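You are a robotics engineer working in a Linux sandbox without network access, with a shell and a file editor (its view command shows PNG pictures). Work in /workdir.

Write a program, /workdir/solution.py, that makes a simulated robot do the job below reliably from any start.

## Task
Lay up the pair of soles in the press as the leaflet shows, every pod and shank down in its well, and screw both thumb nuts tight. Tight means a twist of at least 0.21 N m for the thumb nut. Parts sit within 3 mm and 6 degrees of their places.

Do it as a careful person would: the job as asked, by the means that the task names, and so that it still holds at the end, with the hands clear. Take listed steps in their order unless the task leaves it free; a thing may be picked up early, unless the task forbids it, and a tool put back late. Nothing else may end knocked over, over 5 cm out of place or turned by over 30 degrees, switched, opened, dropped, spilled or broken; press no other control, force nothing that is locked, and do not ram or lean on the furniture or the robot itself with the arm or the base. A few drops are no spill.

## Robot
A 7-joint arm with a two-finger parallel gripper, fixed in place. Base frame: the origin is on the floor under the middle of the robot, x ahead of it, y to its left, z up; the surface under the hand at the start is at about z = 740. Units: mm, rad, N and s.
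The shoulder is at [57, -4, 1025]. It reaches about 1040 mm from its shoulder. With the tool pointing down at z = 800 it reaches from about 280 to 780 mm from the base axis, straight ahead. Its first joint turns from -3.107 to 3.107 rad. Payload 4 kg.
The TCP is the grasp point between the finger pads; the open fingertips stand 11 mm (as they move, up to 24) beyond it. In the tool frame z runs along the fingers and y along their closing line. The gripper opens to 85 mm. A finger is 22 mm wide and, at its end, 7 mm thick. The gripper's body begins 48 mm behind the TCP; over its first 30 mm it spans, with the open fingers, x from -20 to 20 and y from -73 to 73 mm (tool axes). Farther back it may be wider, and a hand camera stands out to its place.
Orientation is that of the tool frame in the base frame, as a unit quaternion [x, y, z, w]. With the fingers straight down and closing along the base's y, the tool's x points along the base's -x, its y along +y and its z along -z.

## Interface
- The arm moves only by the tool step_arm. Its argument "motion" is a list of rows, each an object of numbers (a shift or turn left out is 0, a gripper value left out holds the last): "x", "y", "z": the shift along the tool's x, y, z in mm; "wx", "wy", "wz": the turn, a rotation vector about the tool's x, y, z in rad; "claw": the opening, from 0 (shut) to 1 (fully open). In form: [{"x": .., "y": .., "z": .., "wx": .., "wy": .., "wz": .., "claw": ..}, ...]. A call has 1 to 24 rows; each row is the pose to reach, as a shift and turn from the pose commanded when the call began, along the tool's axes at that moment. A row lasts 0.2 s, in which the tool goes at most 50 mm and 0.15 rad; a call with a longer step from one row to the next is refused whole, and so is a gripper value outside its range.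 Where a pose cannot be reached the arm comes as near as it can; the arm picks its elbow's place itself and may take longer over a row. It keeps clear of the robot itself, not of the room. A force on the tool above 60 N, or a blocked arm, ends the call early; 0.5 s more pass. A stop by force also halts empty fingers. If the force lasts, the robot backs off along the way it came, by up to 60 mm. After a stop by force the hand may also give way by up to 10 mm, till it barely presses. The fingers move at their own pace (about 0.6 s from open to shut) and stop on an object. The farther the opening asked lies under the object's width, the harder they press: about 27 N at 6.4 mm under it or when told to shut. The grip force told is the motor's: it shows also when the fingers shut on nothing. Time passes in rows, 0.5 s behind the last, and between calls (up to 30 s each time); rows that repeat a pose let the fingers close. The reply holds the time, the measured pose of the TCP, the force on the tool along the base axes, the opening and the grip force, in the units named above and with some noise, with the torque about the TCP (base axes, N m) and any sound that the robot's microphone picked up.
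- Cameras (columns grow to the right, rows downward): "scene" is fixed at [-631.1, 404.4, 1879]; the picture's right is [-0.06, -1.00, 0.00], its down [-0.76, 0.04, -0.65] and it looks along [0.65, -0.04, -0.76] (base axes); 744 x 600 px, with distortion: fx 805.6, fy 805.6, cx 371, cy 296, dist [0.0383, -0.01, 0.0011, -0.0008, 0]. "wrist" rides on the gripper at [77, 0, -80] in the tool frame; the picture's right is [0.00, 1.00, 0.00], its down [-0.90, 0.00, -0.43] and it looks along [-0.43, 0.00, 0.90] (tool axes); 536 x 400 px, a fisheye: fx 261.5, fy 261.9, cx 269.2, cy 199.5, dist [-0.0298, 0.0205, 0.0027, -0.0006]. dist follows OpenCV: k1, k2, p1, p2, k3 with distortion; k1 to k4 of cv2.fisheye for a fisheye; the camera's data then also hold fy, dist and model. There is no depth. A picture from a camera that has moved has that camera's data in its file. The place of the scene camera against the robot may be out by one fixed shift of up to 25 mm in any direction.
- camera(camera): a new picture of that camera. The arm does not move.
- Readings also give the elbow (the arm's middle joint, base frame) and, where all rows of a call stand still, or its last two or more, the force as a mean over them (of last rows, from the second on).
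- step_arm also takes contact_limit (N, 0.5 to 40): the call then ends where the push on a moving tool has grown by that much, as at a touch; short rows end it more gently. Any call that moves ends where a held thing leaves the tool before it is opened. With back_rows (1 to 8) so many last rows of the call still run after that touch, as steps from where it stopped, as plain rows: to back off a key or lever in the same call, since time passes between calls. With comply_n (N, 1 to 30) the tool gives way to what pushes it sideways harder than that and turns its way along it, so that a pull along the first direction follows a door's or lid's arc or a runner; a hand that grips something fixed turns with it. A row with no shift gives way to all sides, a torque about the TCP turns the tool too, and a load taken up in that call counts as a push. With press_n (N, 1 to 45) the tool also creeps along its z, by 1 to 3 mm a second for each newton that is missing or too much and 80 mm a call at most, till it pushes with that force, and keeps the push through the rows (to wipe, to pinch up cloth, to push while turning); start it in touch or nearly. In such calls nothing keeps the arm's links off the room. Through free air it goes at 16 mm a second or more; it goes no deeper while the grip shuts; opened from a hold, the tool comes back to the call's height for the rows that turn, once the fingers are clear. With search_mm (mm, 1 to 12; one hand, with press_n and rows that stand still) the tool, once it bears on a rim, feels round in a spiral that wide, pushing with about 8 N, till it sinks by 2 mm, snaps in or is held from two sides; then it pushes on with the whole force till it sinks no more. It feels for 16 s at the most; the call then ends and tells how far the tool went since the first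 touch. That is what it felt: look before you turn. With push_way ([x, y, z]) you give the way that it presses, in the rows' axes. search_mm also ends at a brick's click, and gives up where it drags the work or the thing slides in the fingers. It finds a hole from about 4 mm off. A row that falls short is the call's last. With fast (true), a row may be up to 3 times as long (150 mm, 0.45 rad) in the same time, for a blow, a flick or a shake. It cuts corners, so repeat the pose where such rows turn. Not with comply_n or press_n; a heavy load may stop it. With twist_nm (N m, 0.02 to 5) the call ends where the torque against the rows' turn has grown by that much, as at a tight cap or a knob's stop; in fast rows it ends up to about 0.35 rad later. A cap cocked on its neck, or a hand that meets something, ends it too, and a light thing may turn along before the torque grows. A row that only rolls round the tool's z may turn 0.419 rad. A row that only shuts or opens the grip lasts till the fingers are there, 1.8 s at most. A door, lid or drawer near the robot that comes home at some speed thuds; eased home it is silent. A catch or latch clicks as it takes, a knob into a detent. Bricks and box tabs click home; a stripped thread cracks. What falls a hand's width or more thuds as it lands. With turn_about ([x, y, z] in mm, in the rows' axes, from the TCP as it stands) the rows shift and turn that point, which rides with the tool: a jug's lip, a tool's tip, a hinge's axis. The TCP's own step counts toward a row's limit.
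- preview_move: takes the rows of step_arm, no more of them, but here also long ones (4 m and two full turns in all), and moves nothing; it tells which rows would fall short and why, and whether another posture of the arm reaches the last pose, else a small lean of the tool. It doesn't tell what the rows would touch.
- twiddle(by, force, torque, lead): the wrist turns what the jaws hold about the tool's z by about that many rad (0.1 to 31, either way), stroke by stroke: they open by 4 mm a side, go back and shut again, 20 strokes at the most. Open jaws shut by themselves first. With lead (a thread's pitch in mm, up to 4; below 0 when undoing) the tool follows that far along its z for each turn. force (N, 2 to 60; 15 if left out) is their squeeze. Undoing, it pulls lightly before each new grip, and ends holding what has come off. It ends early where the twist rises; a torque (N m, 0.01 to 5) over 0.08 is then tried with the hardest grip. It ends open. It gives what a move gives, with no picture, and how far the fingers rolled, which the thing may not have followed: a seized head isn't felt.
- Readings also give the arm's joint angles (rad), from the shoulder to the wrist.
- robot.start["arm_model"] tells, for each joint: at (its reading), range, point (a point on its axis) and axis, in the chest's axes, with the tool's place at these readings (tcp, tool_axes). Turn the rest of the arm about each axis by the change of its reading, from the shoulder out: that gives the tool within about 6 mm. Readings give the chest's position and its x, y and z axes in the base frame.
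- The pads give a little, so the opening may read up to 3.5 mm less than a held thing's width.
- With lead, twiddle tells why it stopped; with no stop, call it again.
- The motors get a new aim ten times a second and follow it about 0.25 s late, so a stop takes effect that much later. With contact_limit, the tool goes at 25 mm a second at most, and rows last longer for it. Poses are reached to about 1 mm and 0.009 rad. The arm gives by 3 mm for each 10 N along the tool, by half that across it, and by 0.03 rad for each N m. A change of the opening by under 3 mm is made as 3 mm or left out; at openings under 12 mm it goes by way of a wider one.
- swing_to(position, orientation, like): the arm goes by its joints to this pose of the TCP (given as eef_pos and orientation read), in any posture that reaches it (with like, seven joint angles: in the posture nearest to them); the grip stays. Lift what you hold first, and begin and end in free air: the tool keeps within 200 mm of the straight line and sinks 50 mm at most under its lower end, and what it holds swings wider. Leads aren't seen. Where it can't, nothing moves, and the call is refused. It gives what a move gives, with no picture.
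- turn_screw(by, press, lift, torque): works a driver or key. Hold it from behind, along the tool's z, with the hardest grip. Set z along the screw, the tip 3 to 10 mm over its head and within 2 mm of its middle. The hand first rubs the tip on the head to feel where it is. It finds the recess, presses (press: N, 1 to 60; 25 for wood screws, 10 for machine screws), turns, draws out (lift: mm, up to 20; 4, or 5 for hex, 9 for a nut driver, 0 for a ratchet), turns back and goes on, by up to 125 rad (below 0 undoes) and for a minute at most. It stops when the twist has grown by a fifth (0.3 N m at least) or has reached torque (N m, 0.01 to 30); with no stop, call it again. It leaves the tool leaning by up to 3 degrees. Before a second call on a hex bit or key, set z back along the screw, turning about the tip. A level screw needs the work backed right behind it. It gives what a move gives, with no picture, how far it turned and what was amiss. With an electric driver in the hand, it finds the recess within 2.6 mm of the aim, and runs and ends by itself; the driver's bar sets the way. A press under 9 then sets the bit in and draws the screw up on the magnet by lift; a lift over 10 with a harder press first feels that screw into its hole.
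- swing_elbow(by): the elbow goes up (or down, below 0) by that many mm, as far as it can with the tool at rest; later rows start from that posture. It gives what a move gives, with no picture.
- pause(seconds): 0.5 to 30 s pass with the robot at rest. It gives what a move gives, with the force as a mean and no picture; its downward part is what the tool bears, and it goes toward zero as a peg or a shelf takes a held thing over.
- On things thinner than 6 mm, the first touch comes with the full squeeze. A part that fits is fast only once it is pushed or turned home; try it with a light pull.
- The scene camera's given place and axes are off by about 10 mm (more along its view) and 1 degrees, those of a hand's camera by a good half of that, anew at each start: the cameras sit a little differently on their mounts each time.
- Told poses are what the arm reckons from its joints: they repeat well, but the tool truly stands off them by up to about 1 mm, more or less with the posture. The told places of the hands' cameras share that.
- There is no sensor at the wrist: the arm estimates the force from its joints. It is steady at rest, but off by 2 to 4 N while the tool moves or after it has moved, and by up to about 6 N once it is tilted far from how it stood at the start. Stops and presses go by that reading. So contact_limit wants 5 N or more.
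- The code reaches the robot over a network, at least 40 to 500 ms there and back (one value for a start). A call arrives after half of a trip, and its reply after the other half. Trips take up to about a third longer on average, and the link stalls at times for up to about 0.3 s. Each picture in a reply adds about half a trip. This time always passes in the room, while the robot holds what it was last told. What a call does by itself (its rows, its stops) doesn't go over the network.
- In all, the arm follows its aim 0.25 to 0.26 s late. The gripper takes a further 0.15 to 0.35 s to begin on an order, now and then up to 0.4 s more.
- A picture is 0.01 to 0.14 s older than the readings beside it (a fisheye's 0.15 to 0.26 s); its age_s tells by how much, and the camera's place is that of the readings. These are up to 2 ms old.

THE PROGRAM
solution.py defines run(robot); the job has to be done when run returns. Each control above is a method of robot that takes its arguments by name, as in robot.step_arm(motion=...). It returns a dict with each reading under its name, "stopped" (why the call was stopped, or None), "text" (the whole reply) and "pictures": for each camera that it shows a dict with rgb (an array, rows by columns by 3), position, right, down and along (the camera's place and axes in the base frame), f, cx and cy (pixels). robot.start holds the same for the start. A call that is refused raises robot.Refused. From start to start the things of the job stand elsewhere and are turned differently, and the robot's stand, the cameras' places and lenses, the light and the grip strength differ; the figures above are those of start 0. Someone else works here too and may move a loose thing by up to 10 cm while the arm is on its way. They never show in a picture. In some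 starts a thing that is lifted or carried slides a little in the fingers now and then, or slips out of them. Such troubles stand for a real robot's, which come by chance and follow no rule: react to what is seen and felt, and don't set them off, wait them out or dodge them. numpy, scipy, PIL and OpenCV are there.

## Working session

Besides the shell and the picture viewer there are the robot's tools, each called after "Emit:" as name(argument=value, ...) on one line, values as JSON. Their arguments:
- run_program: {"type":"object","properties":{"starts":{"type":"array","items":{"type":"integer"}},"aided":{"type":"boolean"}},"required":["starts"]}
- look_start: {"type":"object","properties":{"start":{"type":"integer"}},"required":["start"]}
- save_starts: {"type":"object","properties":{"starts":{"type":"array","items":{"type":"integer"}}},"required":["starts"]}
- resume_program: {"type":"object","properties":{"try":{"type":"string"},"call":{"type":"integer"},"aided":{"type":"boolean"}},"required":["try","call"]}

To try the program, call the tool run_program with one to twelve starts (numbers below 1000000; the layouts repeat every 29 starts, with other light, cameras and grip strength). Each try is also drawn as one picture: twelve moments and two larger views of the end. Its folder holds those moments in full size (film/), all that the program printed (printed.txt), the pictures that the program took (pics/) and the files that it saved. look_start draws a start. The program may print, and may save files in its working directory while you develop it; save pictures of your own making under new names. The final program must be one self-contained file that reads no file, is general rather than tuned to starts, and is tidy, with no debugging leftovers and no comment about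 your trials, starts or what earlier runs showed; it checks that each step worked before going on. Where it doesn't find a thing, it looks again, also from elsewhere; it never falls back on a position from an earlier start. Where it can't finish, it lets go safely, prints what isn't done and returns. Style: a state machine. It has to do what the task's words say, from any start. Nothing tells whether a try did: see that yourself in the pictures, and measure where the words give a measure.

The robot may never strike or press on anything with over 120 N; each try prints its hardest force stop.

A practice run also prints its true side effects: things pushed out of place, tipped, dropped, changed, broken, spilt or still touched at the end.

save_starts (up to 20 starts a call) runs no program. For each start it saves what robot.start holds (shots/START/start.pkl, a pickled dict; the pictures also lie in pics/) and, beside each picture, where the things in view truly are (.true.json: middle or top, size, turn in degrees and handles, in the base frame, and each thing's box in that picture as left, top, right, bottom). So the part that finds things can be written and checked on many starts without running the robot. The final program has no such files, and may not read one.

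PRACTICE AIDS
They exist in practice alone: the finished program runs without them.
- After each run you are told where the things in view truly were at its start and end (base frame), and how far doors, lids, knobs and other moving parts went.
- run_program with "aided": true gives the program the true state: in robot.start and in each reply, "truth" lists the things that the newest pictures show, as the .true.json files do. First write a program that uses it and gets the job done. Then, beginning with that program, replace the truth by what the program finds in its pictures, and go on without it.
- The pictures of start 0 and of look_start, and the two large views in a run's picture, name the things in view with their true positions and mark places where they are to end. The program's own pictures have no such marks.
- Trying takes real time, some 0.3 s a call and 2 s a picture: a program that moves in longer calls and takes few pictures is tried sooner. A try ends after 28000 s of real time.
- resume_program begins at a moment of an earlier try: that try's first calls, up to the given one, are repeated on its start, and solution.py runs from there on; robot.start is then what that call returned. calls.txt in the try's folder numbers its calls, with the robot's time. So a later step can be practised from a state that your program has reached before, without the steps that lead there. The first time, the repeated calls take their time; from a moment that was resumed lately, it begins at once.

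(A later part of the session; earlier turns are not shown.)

View /workdir/tmp/sc_a.png

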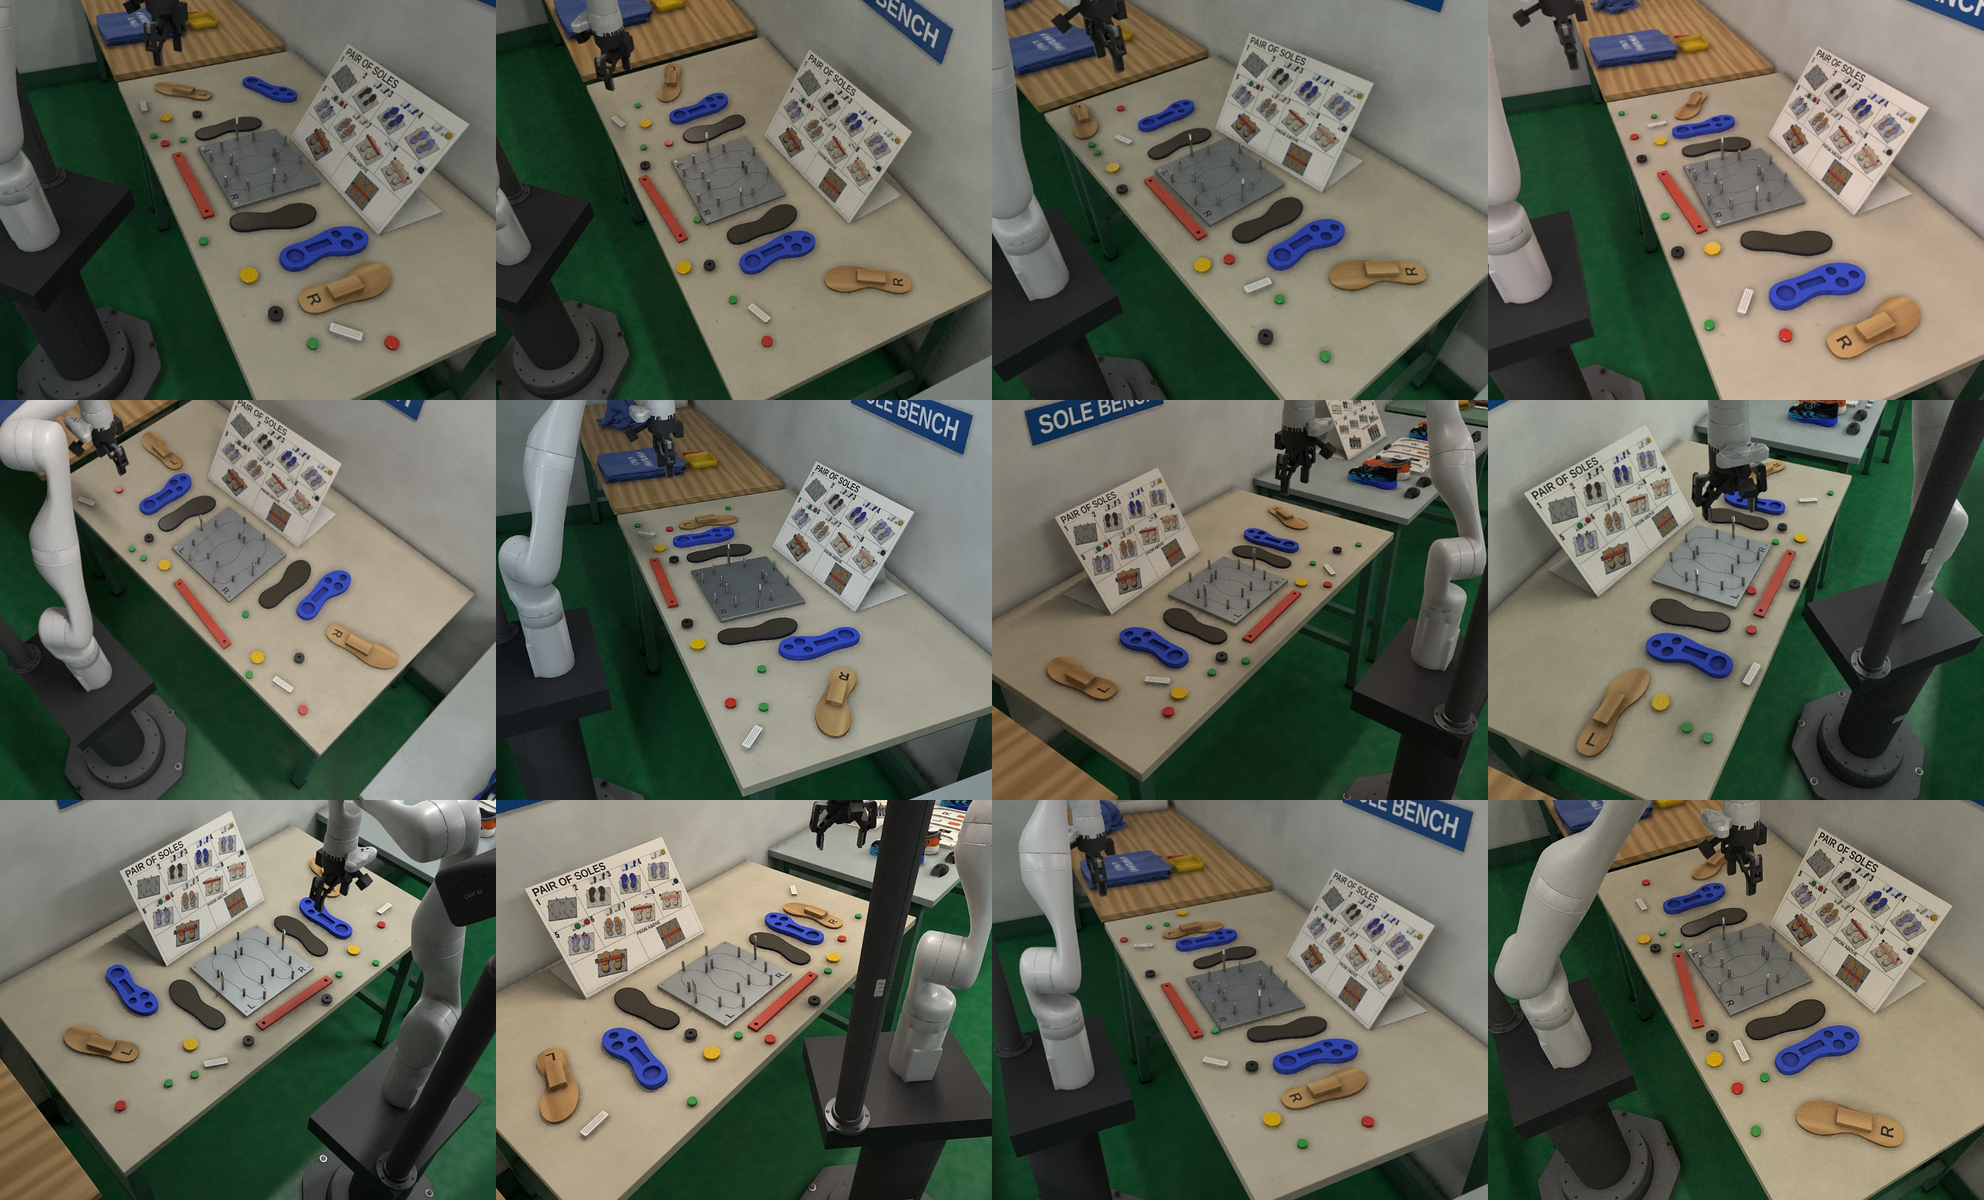

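View /workdir/tmp/sc_b.png

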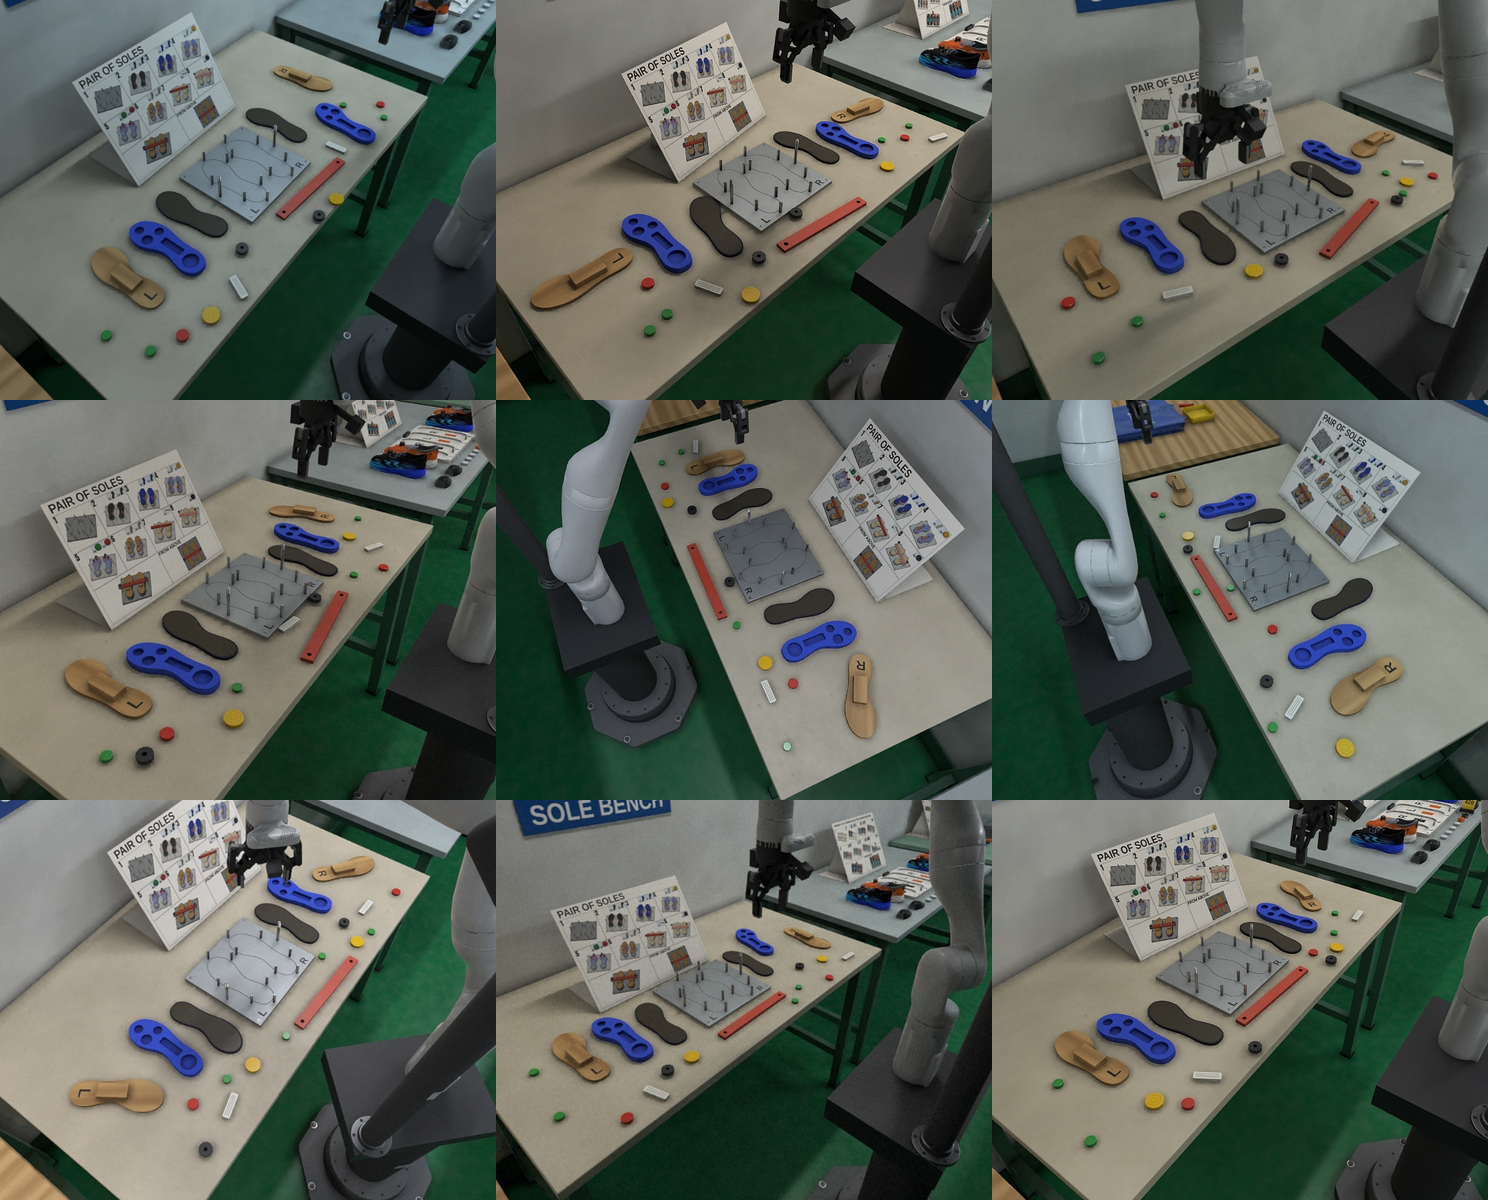

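```bash
cd /workdir && python3 -c "
import json,pickle,numpy as np
for i in range(29):
    t=json.load(open(f'shots/{i}/pics/000_scene.true.json'))['things']
    s=[]
    for x in t:
        c=x['centre']; r=np.hypot(c[0]-60,c[1]); az=np.degrees(np.arctan2(c[1],c[0]-60))
        if r>725 or r<330: s.append('%s %d (%d)'%(x['name'].replace('press ','').replace('left ','L').replace('right ','R').split(' ')[0],r,(x['yaw']+90-az+180)%360-180))
    print(i,'; '.join(s))
"
cat > solution.py <<'EOF'
import numpy as np, time
from scipy.spatial.transform import Rotation as Rot
def run(robot):
    s=robot.start
    print(s.keys())
    print([m for m in dir(robot) if not m.startswith('_')])
    t=time.time()
    r=robot.step_arm(motion=[{'z':-10}])
    print(time.time()-t, r.keys(), r['pictures'].keys(), r['text'])
    t=time.time()
    r=robot.camera(camera='wrist')
    print(time.time()-t, r.keys(), r['pictures'].keys(), r['text'])
    t=time.time()
    r=robot.preview_move(motion=[{'x':-500},{'x':-500,'z':200}])
    print(time.time()-t, r)
    def go(p,az,tilt):
        R=Rot.from_euler('z',az,degrees=True)*Rot.from_euler('y',-tilt,degrees=True)*Rot.from_quat([0,1,0,0])
        t=time.time()
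        try:
            r=robot.swing_to(position=list(map(float,p)),orientation=list(map(float,R.as_quat())))
            print(time.time()-t,r['text'])
        except robot.Refused as e:
            print('refused',e)
        robot.pause(seconds=0.5)
        r=robot.camera(camera='wrist')
    go([440,440,950],45,0)
    go([440,440,850],45,0)
    go([480,480,930],45,30)
    go([500,500,900],45,40)
    go([380,380,850],45,0)
EOF
```

```text
0 Lboard 814 (-34); Rmidsole 727 (-45); Rboard 733 (42)
1 Lboard 756 (-161)
2 Lboard 751 (117); Rboard 829 (-178)
3 white 725 (157); Rboard 874 (-86); white 743 (91)
4 Lboard 831 (108); yellow 731 (-144); green 298 (-32); yellow 301 (31)
5 Lboard 865 (41); green 765 (-111)
6 
7 Lboard 841 (179); white 728 (86)
8 Rmidsole 869 (-90); red 784 (-152)
9 Lboard 795 (-154); Rmidsole 729 (-20); Rboard 921 (179)
10 
11 Lboard 843 (-175); green 733 (-2); green 730 (165)
12 Lboard 855 (48); Rboard 751 (-38)
13 Lboard 821 (-47); red 726 (17); green 730 (-89); green 958 (-104)
14 Lboard 856 (-36); Rboard 840 (-171)
15 Lboard 738 (-135)
16 Lboard 771 (-8); Rmidsole 773 (152); Rboard 838 (2)
17 Lboard 767 (112); red 313 (-38); white 819 (-9)
18 Lboard 759 (-47); yellow 879 (-103); green 782 (-13); green 753 (75); white 326 (155)
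19 Lboard 835 (172)
20 Lboard 758 (-42); green 800 (73); Rboard 752 (-147); yellow 298 (174)
21 Lboard 801 (34); yellow 298 (15)
22 red 725 (130)
23 Lboard 761 (-42); green 767 (-152)
24 
25 green 228 (-124); green 307 (171)
26 
27 Lmidsole 747 (3); Lboard 810 (-38); green 804 (-89); green 898 (168); Rmidsole 728 (-33)
28 Lboard 818 (-37); green 874 (-88); green 803 (-1); Rmidsole 728 (-33); Rboard 735 (0)
```

Emit:
run_program(starts=[0], aided=true)

```text
start 0: the program ran to its end; ended at 23 s after 18 calls; force stops 0; side effects: none; picture: runs/003_start0/film.png
truly, at the start (base frame, mm): left outsole middle [288.0, 581.0, 744.0], turned -45.0 degrees; left midsole middle [662.0, 228.0, 748.0], turned -45.0 degrees; left press board middle [141.0, 810.0, 752.0], turned -40.0 degrees; yellow heel pod middle [34.0, 524.0, 745.0], turned -134.0 degrees; red ball pod middle [132.0, 456.0, 745.0], turned 34.0 degrees; green small pod middle [-90.0, 656.0, 745.0], turned 18.0 degrees; green small pod middle [7.0, 583.0, 745.0], turned -65.0 degrees; white arch shank middle [41.0, 631.0, 745.0], turned -162.0 degrees; right outsole middle [599.0, 312.0, 744.0], turned -47.0 degrees; right midsole middle [241.0, 705.0, 748.0], turned -60.0 degrees; right press board middle [776.0, 159.0, 752.0], turned -35.0 degrees; yellow heel pod middle [425.0, 153.0, 745.0], turned 95.0 degrees; red ball pod middle [579.0, 36.0, 745.0], turned -38.0 degrees; green small pod middle [489.0, 132.0, 745.0], turned 27.0 degrees; green small pod middle [508.0, 87.0, 745.0], turned -53.0 degrees; white arch shank middle [729.0, -28.0, 745.0], turned -9.0 degrees
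truly, at the end (base frame, mm): left outsole middle [288.0, 581.0, 744.0], turned -45.0 degrees; left midsole middle [662.0, 228.0, 748.0], turned -45.0 degrees; left press board middle [141.0, 810.0, 752.0], turned -40.0 degrees; yellow heel pod middle [34.0, 524.0, 745.0], turned -134.0 degrees; red ball pod middle [132.0, 456.0, 745.0], turned 34.0 degrees; green small pod middle [-90.0, 656.0, 745.0], turned 18.0 degrees; green small pod middle [7.0, 583.0, 745.0], turned -65.0 degrees; white arch shank middle [41.0, 631.0, 745.0], turned -162.0 degrees; right outsole middle [599.0, 312.0, 744.0], turned -47.0 degrees; right midsole middle [241.0, 705.0, 748.0], turned -60.0 degrees; right press board middle [776.0, 159.0, 752.0], turned -35.0 degrees; yellow heel pod middle [425.0, 153.0, 745.0], turned 95.0 degrees; red ball pod middle [579.0, 36.0, 745.0], turned -38.0 degrees; green small pod middle [489.0, 132.0, 745.0], turned 27.0 degrees; green small pod middle [508.0, 87.0, 745.0], turned -53.0 degrees; white arch shank middle [729.0, -28.0, 745.0], turned -9.0 degrees
6.0, 26.0, 10.0], 'yaw': -38.0, 'tilt': 0, 'foot_top_z': [740.0, 750.0]}, {'name': 'green small pod', 'centre': [489.0, 132.0, 745.0], 'size': [21.0, 21.0, 10.0], 'yaw': 27.0, 'tilt': 0, 'foot_top_z': [740.0, 750.0]}, {'name': 'green small pod', 'centre': [508.0, 87.0, 745.0], 'size': [21.0, 21.0, 10.0], 'yaw': -53.0, 'tilt': 0, 'foot_top_z': [740.0, 750.0]}, {'name': 'white arch shank', 'centre': [729.0, -28.0, 745.0], 'size': [18.0, 60.0, 10.0], 'yaw': -9.0, 'tilt': 0, 'foot_top_z': [740.0, 750.0]}], 'pictures': {}}
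1.430027723312378 clock: 5.1
eef_pos: [440.0, 439.7, 949.5]
orientation: [-0.382, 0.924, 0.0, -0.001]
contact_force: [1.6, 0.1, -2.2]
torque: [-0.03, -0.06, 0.09]
finger_gap: 85.1
gripper_force: 0.1
joint angles: [0.44, 0.935, -1.052, 1.087, 0.775, 1.496, 2.606]
elbow: [366.9, 135.1, 1279.0]
chest position: [0.1, 0.0, 1024.8]
chest axes: [[1.0, 0.0001, 0.0], [-0.0001, 1.0, 0.0], [0.0, 0.0, 1.0]]
0.6421918869018555 clock: 8.2
eef_pos: [439.6, 439.8, 850.0]
orientation: [-0.382, 0.924, -0.001, 0.0]
contact_force: [2.3, 0.8, -2.2]
torque: [-0.09, 0.19, -0.04]
finger_gap: 85.1
gripper_force: 0.2
joint angles: [0.435, 1.028, -0.965, 1.237, 0.826, 1.278, 2.545]
elbow: [387.9, 143.1, 1246.9]
chest position: [0.1, 0.0, 1024.8]
chest axes: [[1.0, 0.0, 0.0], [0.0, 1.0, 0.0], [0.0, 0.0, 1.0]]
1.2261340618133545 clock: 12.6
eef_pos: [479.6, 479.9, 930.6]
orientation: [-0.368, 0.893, 0.099, 0.239]
contact_force: [0.4, -0.9, -2.0]
torque: [0.32, -0.19, -0.18]
finger_gap: 85.1
gripper_force: 0.0
joint angles: [0.442, 0.686, -0.71, 1.599, 0.93, 0.625, 2.33]
elbow: [301.0, 105.9, 1353.1]
chest position: [0.1, 0.0, 1024.8]
chest axes: [[1.0, 0.0, 0.0], [0.0, 1.0, 0.0], [0.0, 0.0, 1.0]]
1.0005133152008057 clock: 16.3
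eef_pos: [499.9, 500.2, 900.4]
orientation: [-0.358, 0.869, 0.13, 0.314]
contact_force: [1.6, 1.2, -2.9]
torque: [-0.01, -0.26, -0.23]
finger_gap: 85.1
gripper_force: 0.1
joint angles: [0.709, 0.654, -0.255, 1.728, 1.236, 0.211, 1.913]
elbow: [257.1, 162.0, 1359.1]
chest position: [0.1, 0.0, 1024.8]
chest axes: [[1.0, 0.0, 0.0], [0.0, 1.0, 0.0], [0.0, 0.0, 1.0]]
1.7983970642089844 clock: 21.4
eef_pos: [380.3, 379.7, 849.8]
orientation: [-0.381, 0.925, -0.001, 0.001]
contact_force: [0.7, 0.7, -1.9]
torque: [0.07, 0.04, -0.03]
finger_gap: 85.1
gripper_force: 0.0
joint angles: [0.335, 0.876, -0.962, 1.592, 0.789, 1.1, 2.419]
elbow: [364.9, 98.1, 1297.8]
chest position: [0.1, 0.0, 1024.8]
chest axes: [[1.0, 0.0, 0.0], [0.0, 1.0, 0.0], [0.0, 0.0, 1.0]]
```

```bash
cd /workdir && ls -R runs/003_start0 | head -60; cut -c1-700 runs/003_start0/printed.txt | head -50; cat runs/003_start0/calls.txt
```

```text
runs/003_start0:
calls.txt
film
film.png
pics
printed.txt
solution.py

runs/003_start0/film:
00_0s.png
01_0s.png
02_5s.png
03_5s.png
04_13s.png
05_13s.png
06_18s.png
07_18s.png
08_23s.png
09_23s.png
10_23s.png
11_23s.png

runs/003_start0/pics:
000_scene.json
000_scene.png
000_wrist.json
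000_wrist.png
002_wrist.json
002_wrist.png
007_wrist.json
007_wrist.png
010_wrist.json
010_wrist.png
014_wrist.json
014_wrist.png
017_wrist.json
017_wrist.png
021_wrist.json
021_wrist.png
dict_keys(['stopped', 'text', 'clock', 'eef_pos', 'orientation', 'contact_force', 'torque', 'finger_gap', 'gripper_force', 'joint angles', 'elbow', 'chest position', 'chest axes', 'truth', 'pictures', 'arm_model'])
['Refused', 'start']
0.35921454429626465 dict_keys(['stopped', 'text', 'clock', 'eef_pos', 'orientation', 'contact_force', 'torque', 'finger_gap', 'gripper_force', 'joint angles', 'elbow', "joints allow a turn about the tool's z of", 'chest position', 'chest axes', 'truth', 'pictures']) dict_keys([]) clock: 0.8
eef_pos: [465.2, 66.5, 1096.4]
orientation: [0.0, 1.0, 0.0, 0.001]
contact_force: [0.6, 1.3, -2.1]
torque: [-0.22, 0.05, -0.01]
finger_gap: 85.1
gripper_force: 0.0
joint angles: [-0.618, 0.487, -1.271, 1.403, 0.464, 1.58, 2.531]
elbow: [211.0, -119.0, 1398.9]
joints allow a turn about the tool's z of: [6.109, -1.047]
chest position: [0.1, 0.0, 1024.8]
chest axes: [[1.0, 0.0, 0.0], [0.0, 1.0, 0.0], [0.0, 0.0, 1.0]]
0.7840371131896973 dict_keys(['stopped', 'text', 'taken', 'truth', 'pictures']) dict_keys(['wrist']) taken
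0.3907763957977295 {'stopped': None, 'text': 'would fall short: row 1, 2 (row 1: joint 6 at its end (1 is at the shoulder); short by 280.0 mm and 0.0 rad; no clear posture reaches the last pose from here)', 'would fall short': 'row 1, 2 (row 1: joint 6 at its end (1 is at the shoulder); short by 280.0 mm and 0.0 rad; no clear posture reaches the last pose from here)', 'truth': [{'name': 'left outsole', 'centre': [288.0, 581.0, 744.0], 'size': [78.0, 214.0, 8.0], 'yaw': -45.0, 'tilt': 0, 'foot_top_z': [740.0, 748.0]}, {'name': 'left midsole', 'centre': [662.0, 228.0, 748.0], 'size': [78.0, 214.0, 17.0], 'yaw': -45.0, 'tilt': 0, 'foot_top_z': [740.0, 757.0]}, {'name': 'left press board', 'cent
1.430027723312378 clock: 5.1
eef_pos: [440.0, 439.7, 949.5]
orientation: [-0.382, 0.924, 0.0, -0.001]
contact_force: [1.6, 0.1, -2.2]
torque: [-0.03, -0.06, 0.09]
finger_gap: 85.1
gripper_force: 0.1
joint angles: [0.44, 0.935, -1.052, 1.087, 0.775, 1.496, 2.606]
elbow: [366.9, 135.1, 1279.0]
chest position: [0.1, 0.0, 1024.8]
chest axes: [[1.0, 0.0001, 0.0], [-0.0001, 1.0, 0.0], [0.0, 0.0, 1.0]]
0.6421918869018555 clock: 8.2
eef_pos: [439.6, 439.8, 850.0]
orientation: [-0.382, 0.924, -0.001, 0.0]
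contact_force: [2.3, 0.8, -2.2]
torque: [-0.09, 0.19, -0.04]
finger_gap: 85.1
gripper_force: 0.2
joint angles: [0.435, 1.028, -0.965, 1.237, 0.826, 1.278, 2.545]
elbow: [387.9, 143.1, 1246.9]
chest position: [0.1, 0.0, 1024.8]
chest axes: [[1.0, 0.0, 0.0], [0.0, 1.0, 0.0], [0.0, 0.0, 1.0]]
1.2261340618133545 clock: 12.6
eef_pos: [479.6, 479.9, 930.6]
orientation: [-0.368, 0.893, 0.099, 0.239]
contact_force: [0.4, -0.9, -2.0]
torque: [0.32, -0.19, -0.18]
finger_gap: 85.1
gripper_force: 0.0
joint angles: [0.442, 0.686, -0.71, 1.599, 0.93, 0.625, 2.33]
elbow: [301.0, 105.9, 1353.1]
chest position: [0.1, 0.0, 1024.8]
chest axes: [[1.0, 0.0, 0.0], [0.0, 1.0, 0.0], [0.0, 0.0, 1.0]]
1.0005133152008057 clock: 16.3
1 0.8 s step_arm
2 1.0 s camera
3 1.4 s preview_move
4 5.1 s swing_to
5 6.3 s pause
6 6.6 s camera
7 8.2 s swing_to
8 9.5 s pause
9 9.7 s camera
10 12.6 s swing_to
11 13.8 s pause
12 14.0 s camera
13 16.3 s swing_to
14 17.5 s pause
15 17.8 s camera
16 21.4 s swing_to
17 22.6 s pause
18 22.8 s camera
```

```bash
cd /workdir && cat > tmp/mont.py <<'EOF'
import sys
from PIL import Image
def mont(files,out,cols=2,scale=1.0):
    ims=[Image.open(f).convert('RGB') for f in files]
    w,h=int(ims[0].width*scale),int(ims[0].height*scale)
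    rows=(len(ims)+cols-1)//cols
    W=Image.new('RGB',(w*cols,h*rows))
    for k,im in enumerate(ims): W.paste(im.resize((w,h),Image.LANCZOS),((k%cols)*w,(k//cols)*h))
    W.save(out)
if __name__=='__main__':
    mont(sys.argv[4:],sys.argv[1],int(sys.argv[2]),float(sys.argv[3]))
EOF
P=runs/003_start0/pics; python3 tmp/mont.py tmp/a.png 2 1.7 $P/007_wrist.png $P/010_wrist.png $P/021_wrist.png $P/014_wrist.png; python3 tmp/mont.py tmp/b.png 1 3 $P/017_wrist.png
```

```text
(no output)
```

View /workdir/tmp/a.png

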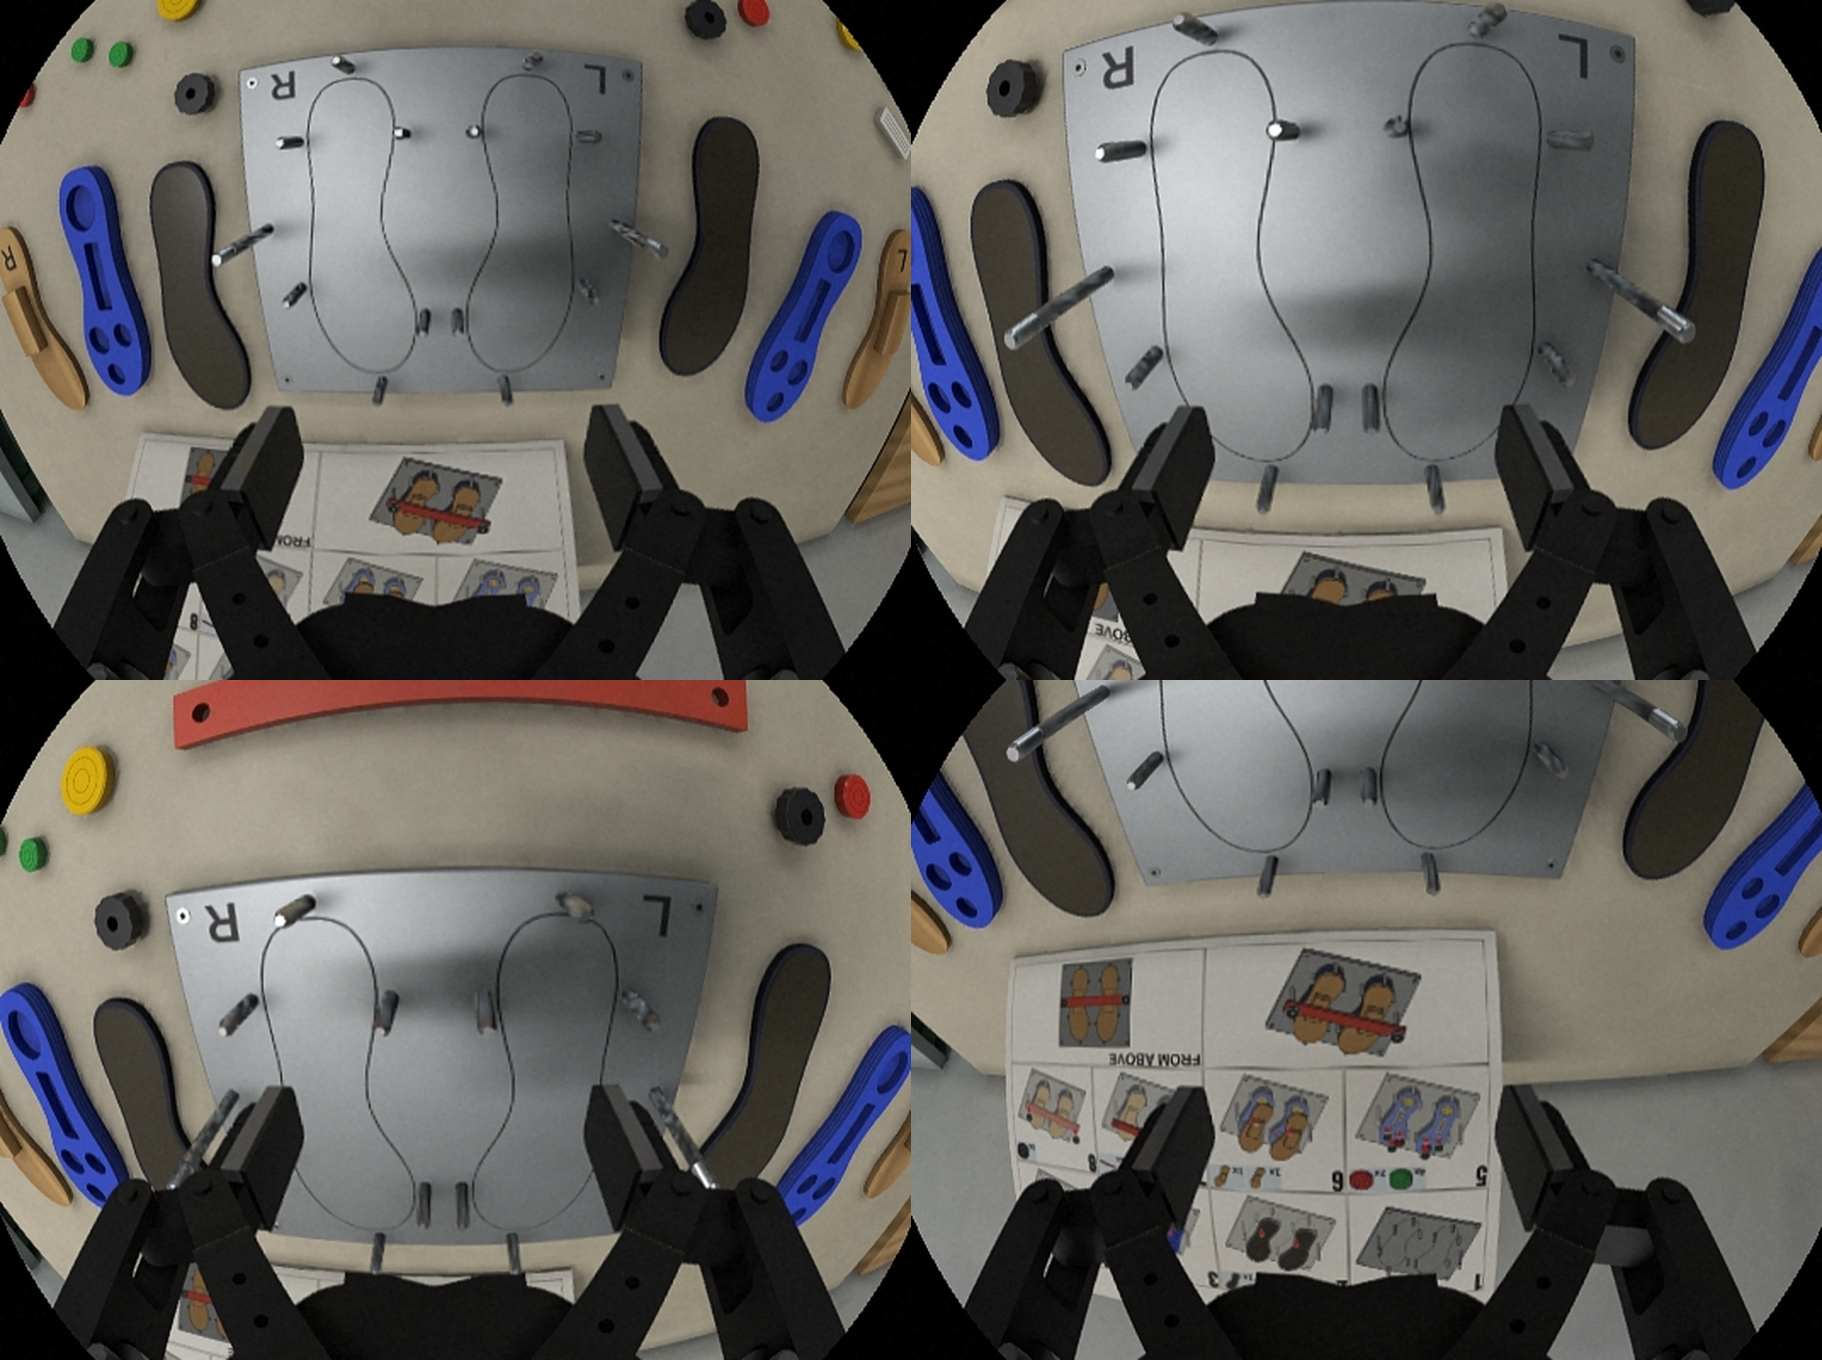

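View /workdir/tmp/b.png

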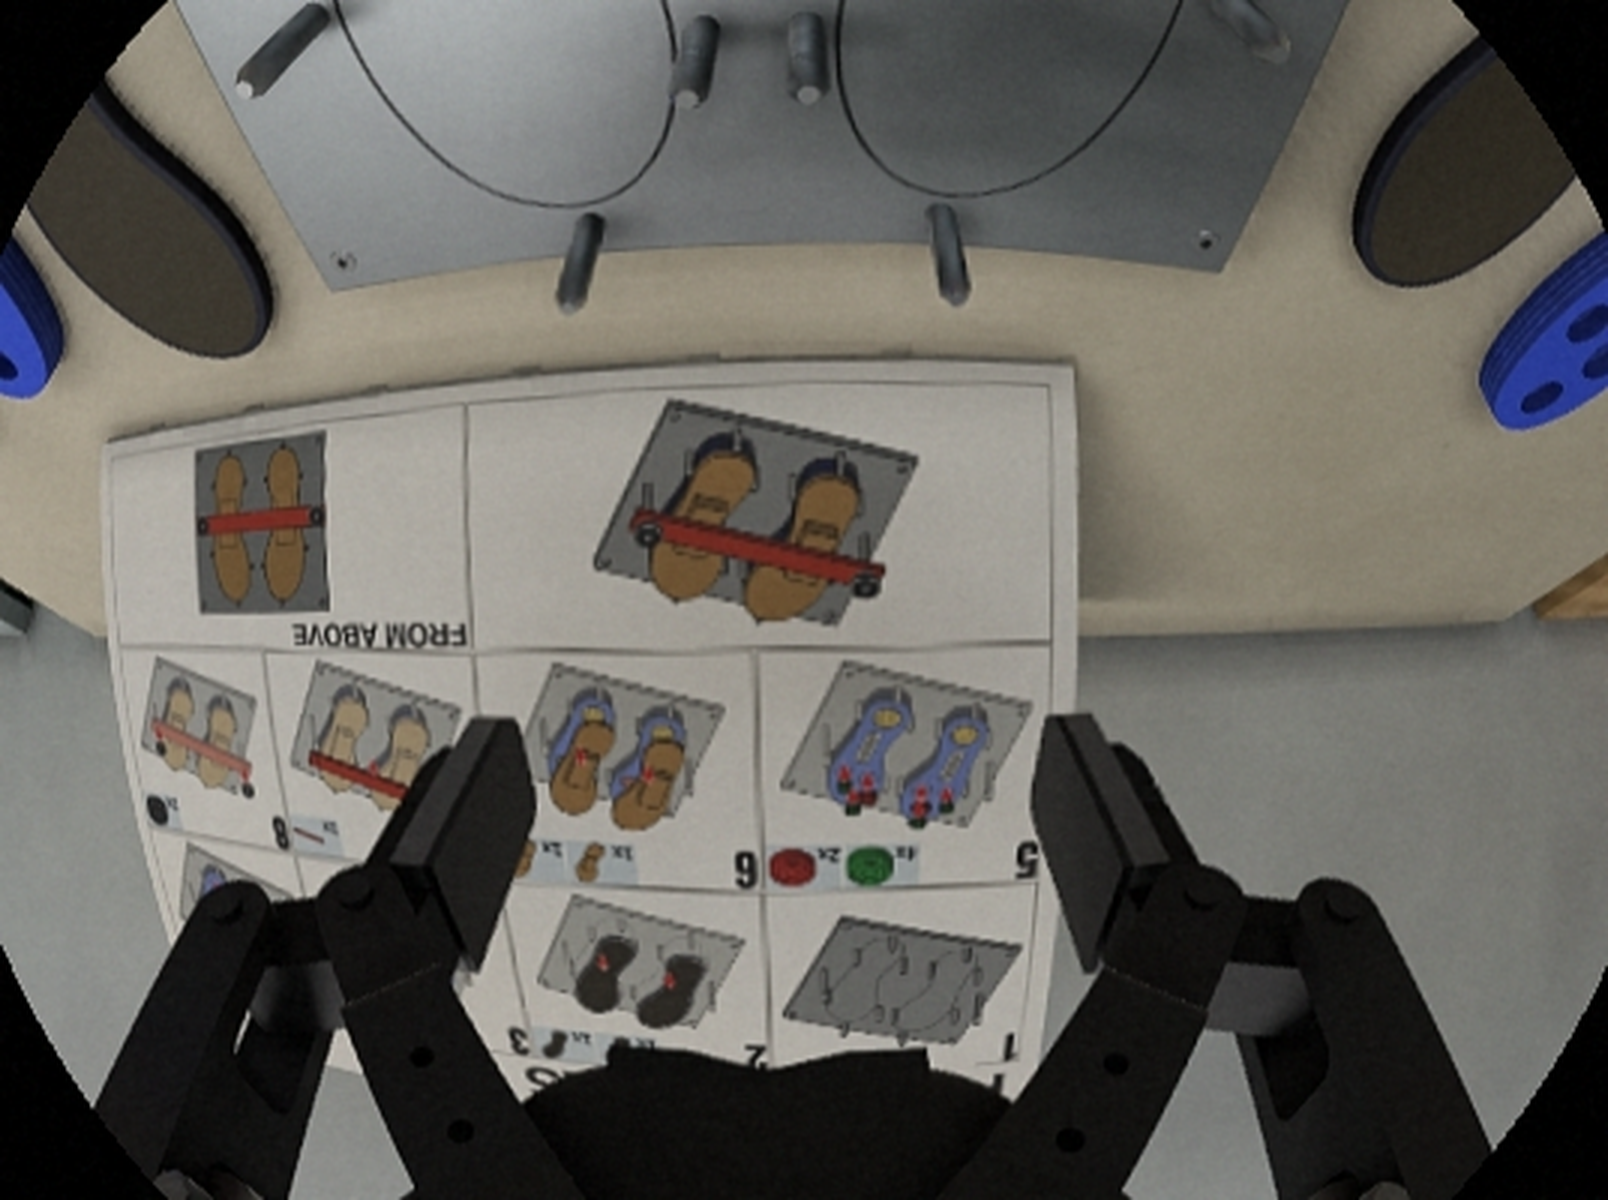

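```bash
cd /workdir && python3 -c "
import json,pickle,numpy as np
from scipy.spatial.transform import Rotation as Rot
np.set_printoptions(precision=3,suppress=True,linewidth=200)
for i in range(0,29,3):
    d=pickle.load(open(f'shots/{i}/start.pkl','rb'))
    w=d['pictures']['wrist']; R=Rot.from_quat(d['orientation']).as_matrix()
    R2=np.array(d['arm_model']['tool_axes']).T
    print(i,R2.T@(w['position']-np.array(d['eef_pos'])),R2.T@w['right'],R2.T@w['along'],w['f'],w['fy'],w['cx'],w['cy'],w['dist'],d['joint angles'],d['arm_model']['point'][0],d['arm_model']['range'][6], np.abs(R-R2).max())
"
python3 - <<'EOF'
from PIL import Image
import sys
sys.path.insert(0,'/workdir/tmp')
from mont import mont
mont([f'/workdir/shots/{i}/pics/000_wrist.png' for i in [1,3,5,7,9,13,20,22,26]],'/workdir/tmp/a.png',3,1.0)
EOF
```

```text
0 [ 76.512  -0.59  -80.085] [0.001 1.    0.002] [-0.43  -0.002  0.903] 261.5 261.9 269.2 199.5 [-0.03   0.021  0.003 -0.001] [-0.621, 0.494, -1.269, 1.431, 0.469, 1.552, 2.522] [60.0, 0.0, -128.4] [-3.05433, 3.05433] 0.0008999980000019999
3 [ 76.808   0.323 -79.692] [ 0.001  1.    -0.001] [-0.43   0.002  0.903] 261.5 261.9 269.2 199.5 [-0.03   0.021  0.003 -0.001] [-0.026, 0.499, 0.693, 1.372, -0.316, 1.382, -2.424] [60.0, 0.0, -128.4] [-3.05433, 3.05433] 0.0002
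6 [ 77.684  -0.299 -80.316] [ 0.  1. -0.] [-0.43   0.     0.903] 261.5 261.9 269.2 199.5 [-0.03   0.021  0.003 -0.001] [-0.84, 0.251, 0.002, 1.412, 0.0, 1.478, -2.3] [60.0, 0.0, -128.4] [-3.05433, 3.05433] 0.0002
9 [ 76.744  -0.616 -79.654] [ 0.002  1.    -0.001] [-0.43   0.002  0.903] 261.5 261.9 269.2 199.5 [-0.03   0.021  0.003 -0.001] [1.15, 0.305, -0.054, 1.463, 0.017, 1.374, 1.936] [60.0, 0.0, -128.4] [-3.05433, 3.05433] 0.0007
12 [ 76.784  -0.6   -79.915] [ 0.  1. -0.] [-0.43   0.     0.903] 261.5 261.9 269.2 199.5 [-0.03   0.021  0.003 -0.001] [0.686, 0.457, -0.037, 1.255, 0.016, 1.429, 2.421] [60.0, 0.0, -128.4] [-3.05433, 3.05433] 0.0002
15 [ 76.608  -0.356 -80.192] [0.001 1.    0.002] [-0.43  -0.001  0.903] 261.5 261.9 269.2 199.5 [-0.03   0.021  0.003 -0.001] [1.225, 0.309, -0.026, 1.438, 0.009, 1.395, 1.89] [60.0, 0.0, -128.4] [-3.05433, 3.05433] 0.0008999980000019999
18 [ 77.176  -0.577 -79.923] [ 0.001  1.    -0.001] [-0.43   0.001  0.903] 261.5 261.9 269.2 199.5 [-0.03   0.021  0.003 -0.001] [1.114, 0.361, -0.037, 1.497, 0.014, 1.283, 1.99] [60.0, 0.0, -128.4] [-3.05433, 3.05433] 0.0003
21 [ 77.076   0.585 -79.923] [-0.003  1.    -0.   ] [-0.429 -0.001  0.903] 261.5 261.9 269.2 199.5 [-0.03   0.021  0.003 -0.001] [-0.106, 0.202, -0.698, 1.489, 0.131, 1.497, 2.55] [60.0, 0.0, -128.4] [-3.05433, 3.05433] 0.0005
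24 [ 76.264   0.235 -79.539] [0.001 1.    0.001] [-0.43  -0.     0.903] 261.5 261.9 269.2 199.5 [-0.03   0.021  0.003 -0.001] [-0.058, 0.51, -0.717, 1.171, 0.325, 1.571, 2.546] [60.0, 0.0, -128.4] [-3.05433, 3.05433] 0.0010999960000080005
27 [ 76.58   -0.407 -80.115] [-0.001  1.     0.   ] [-0.429 -0.001  0.903] 261.5 261.9 269.2 199.5 [-0.03   0.021  0.003 -0.001] [-0.55, 0.415, -1.213, 1.501, 0.389, 1.494, 2.477] [60.0, 0.0, -128.4] [-3.05433, 3.05433] 0.0004999980000019999
```

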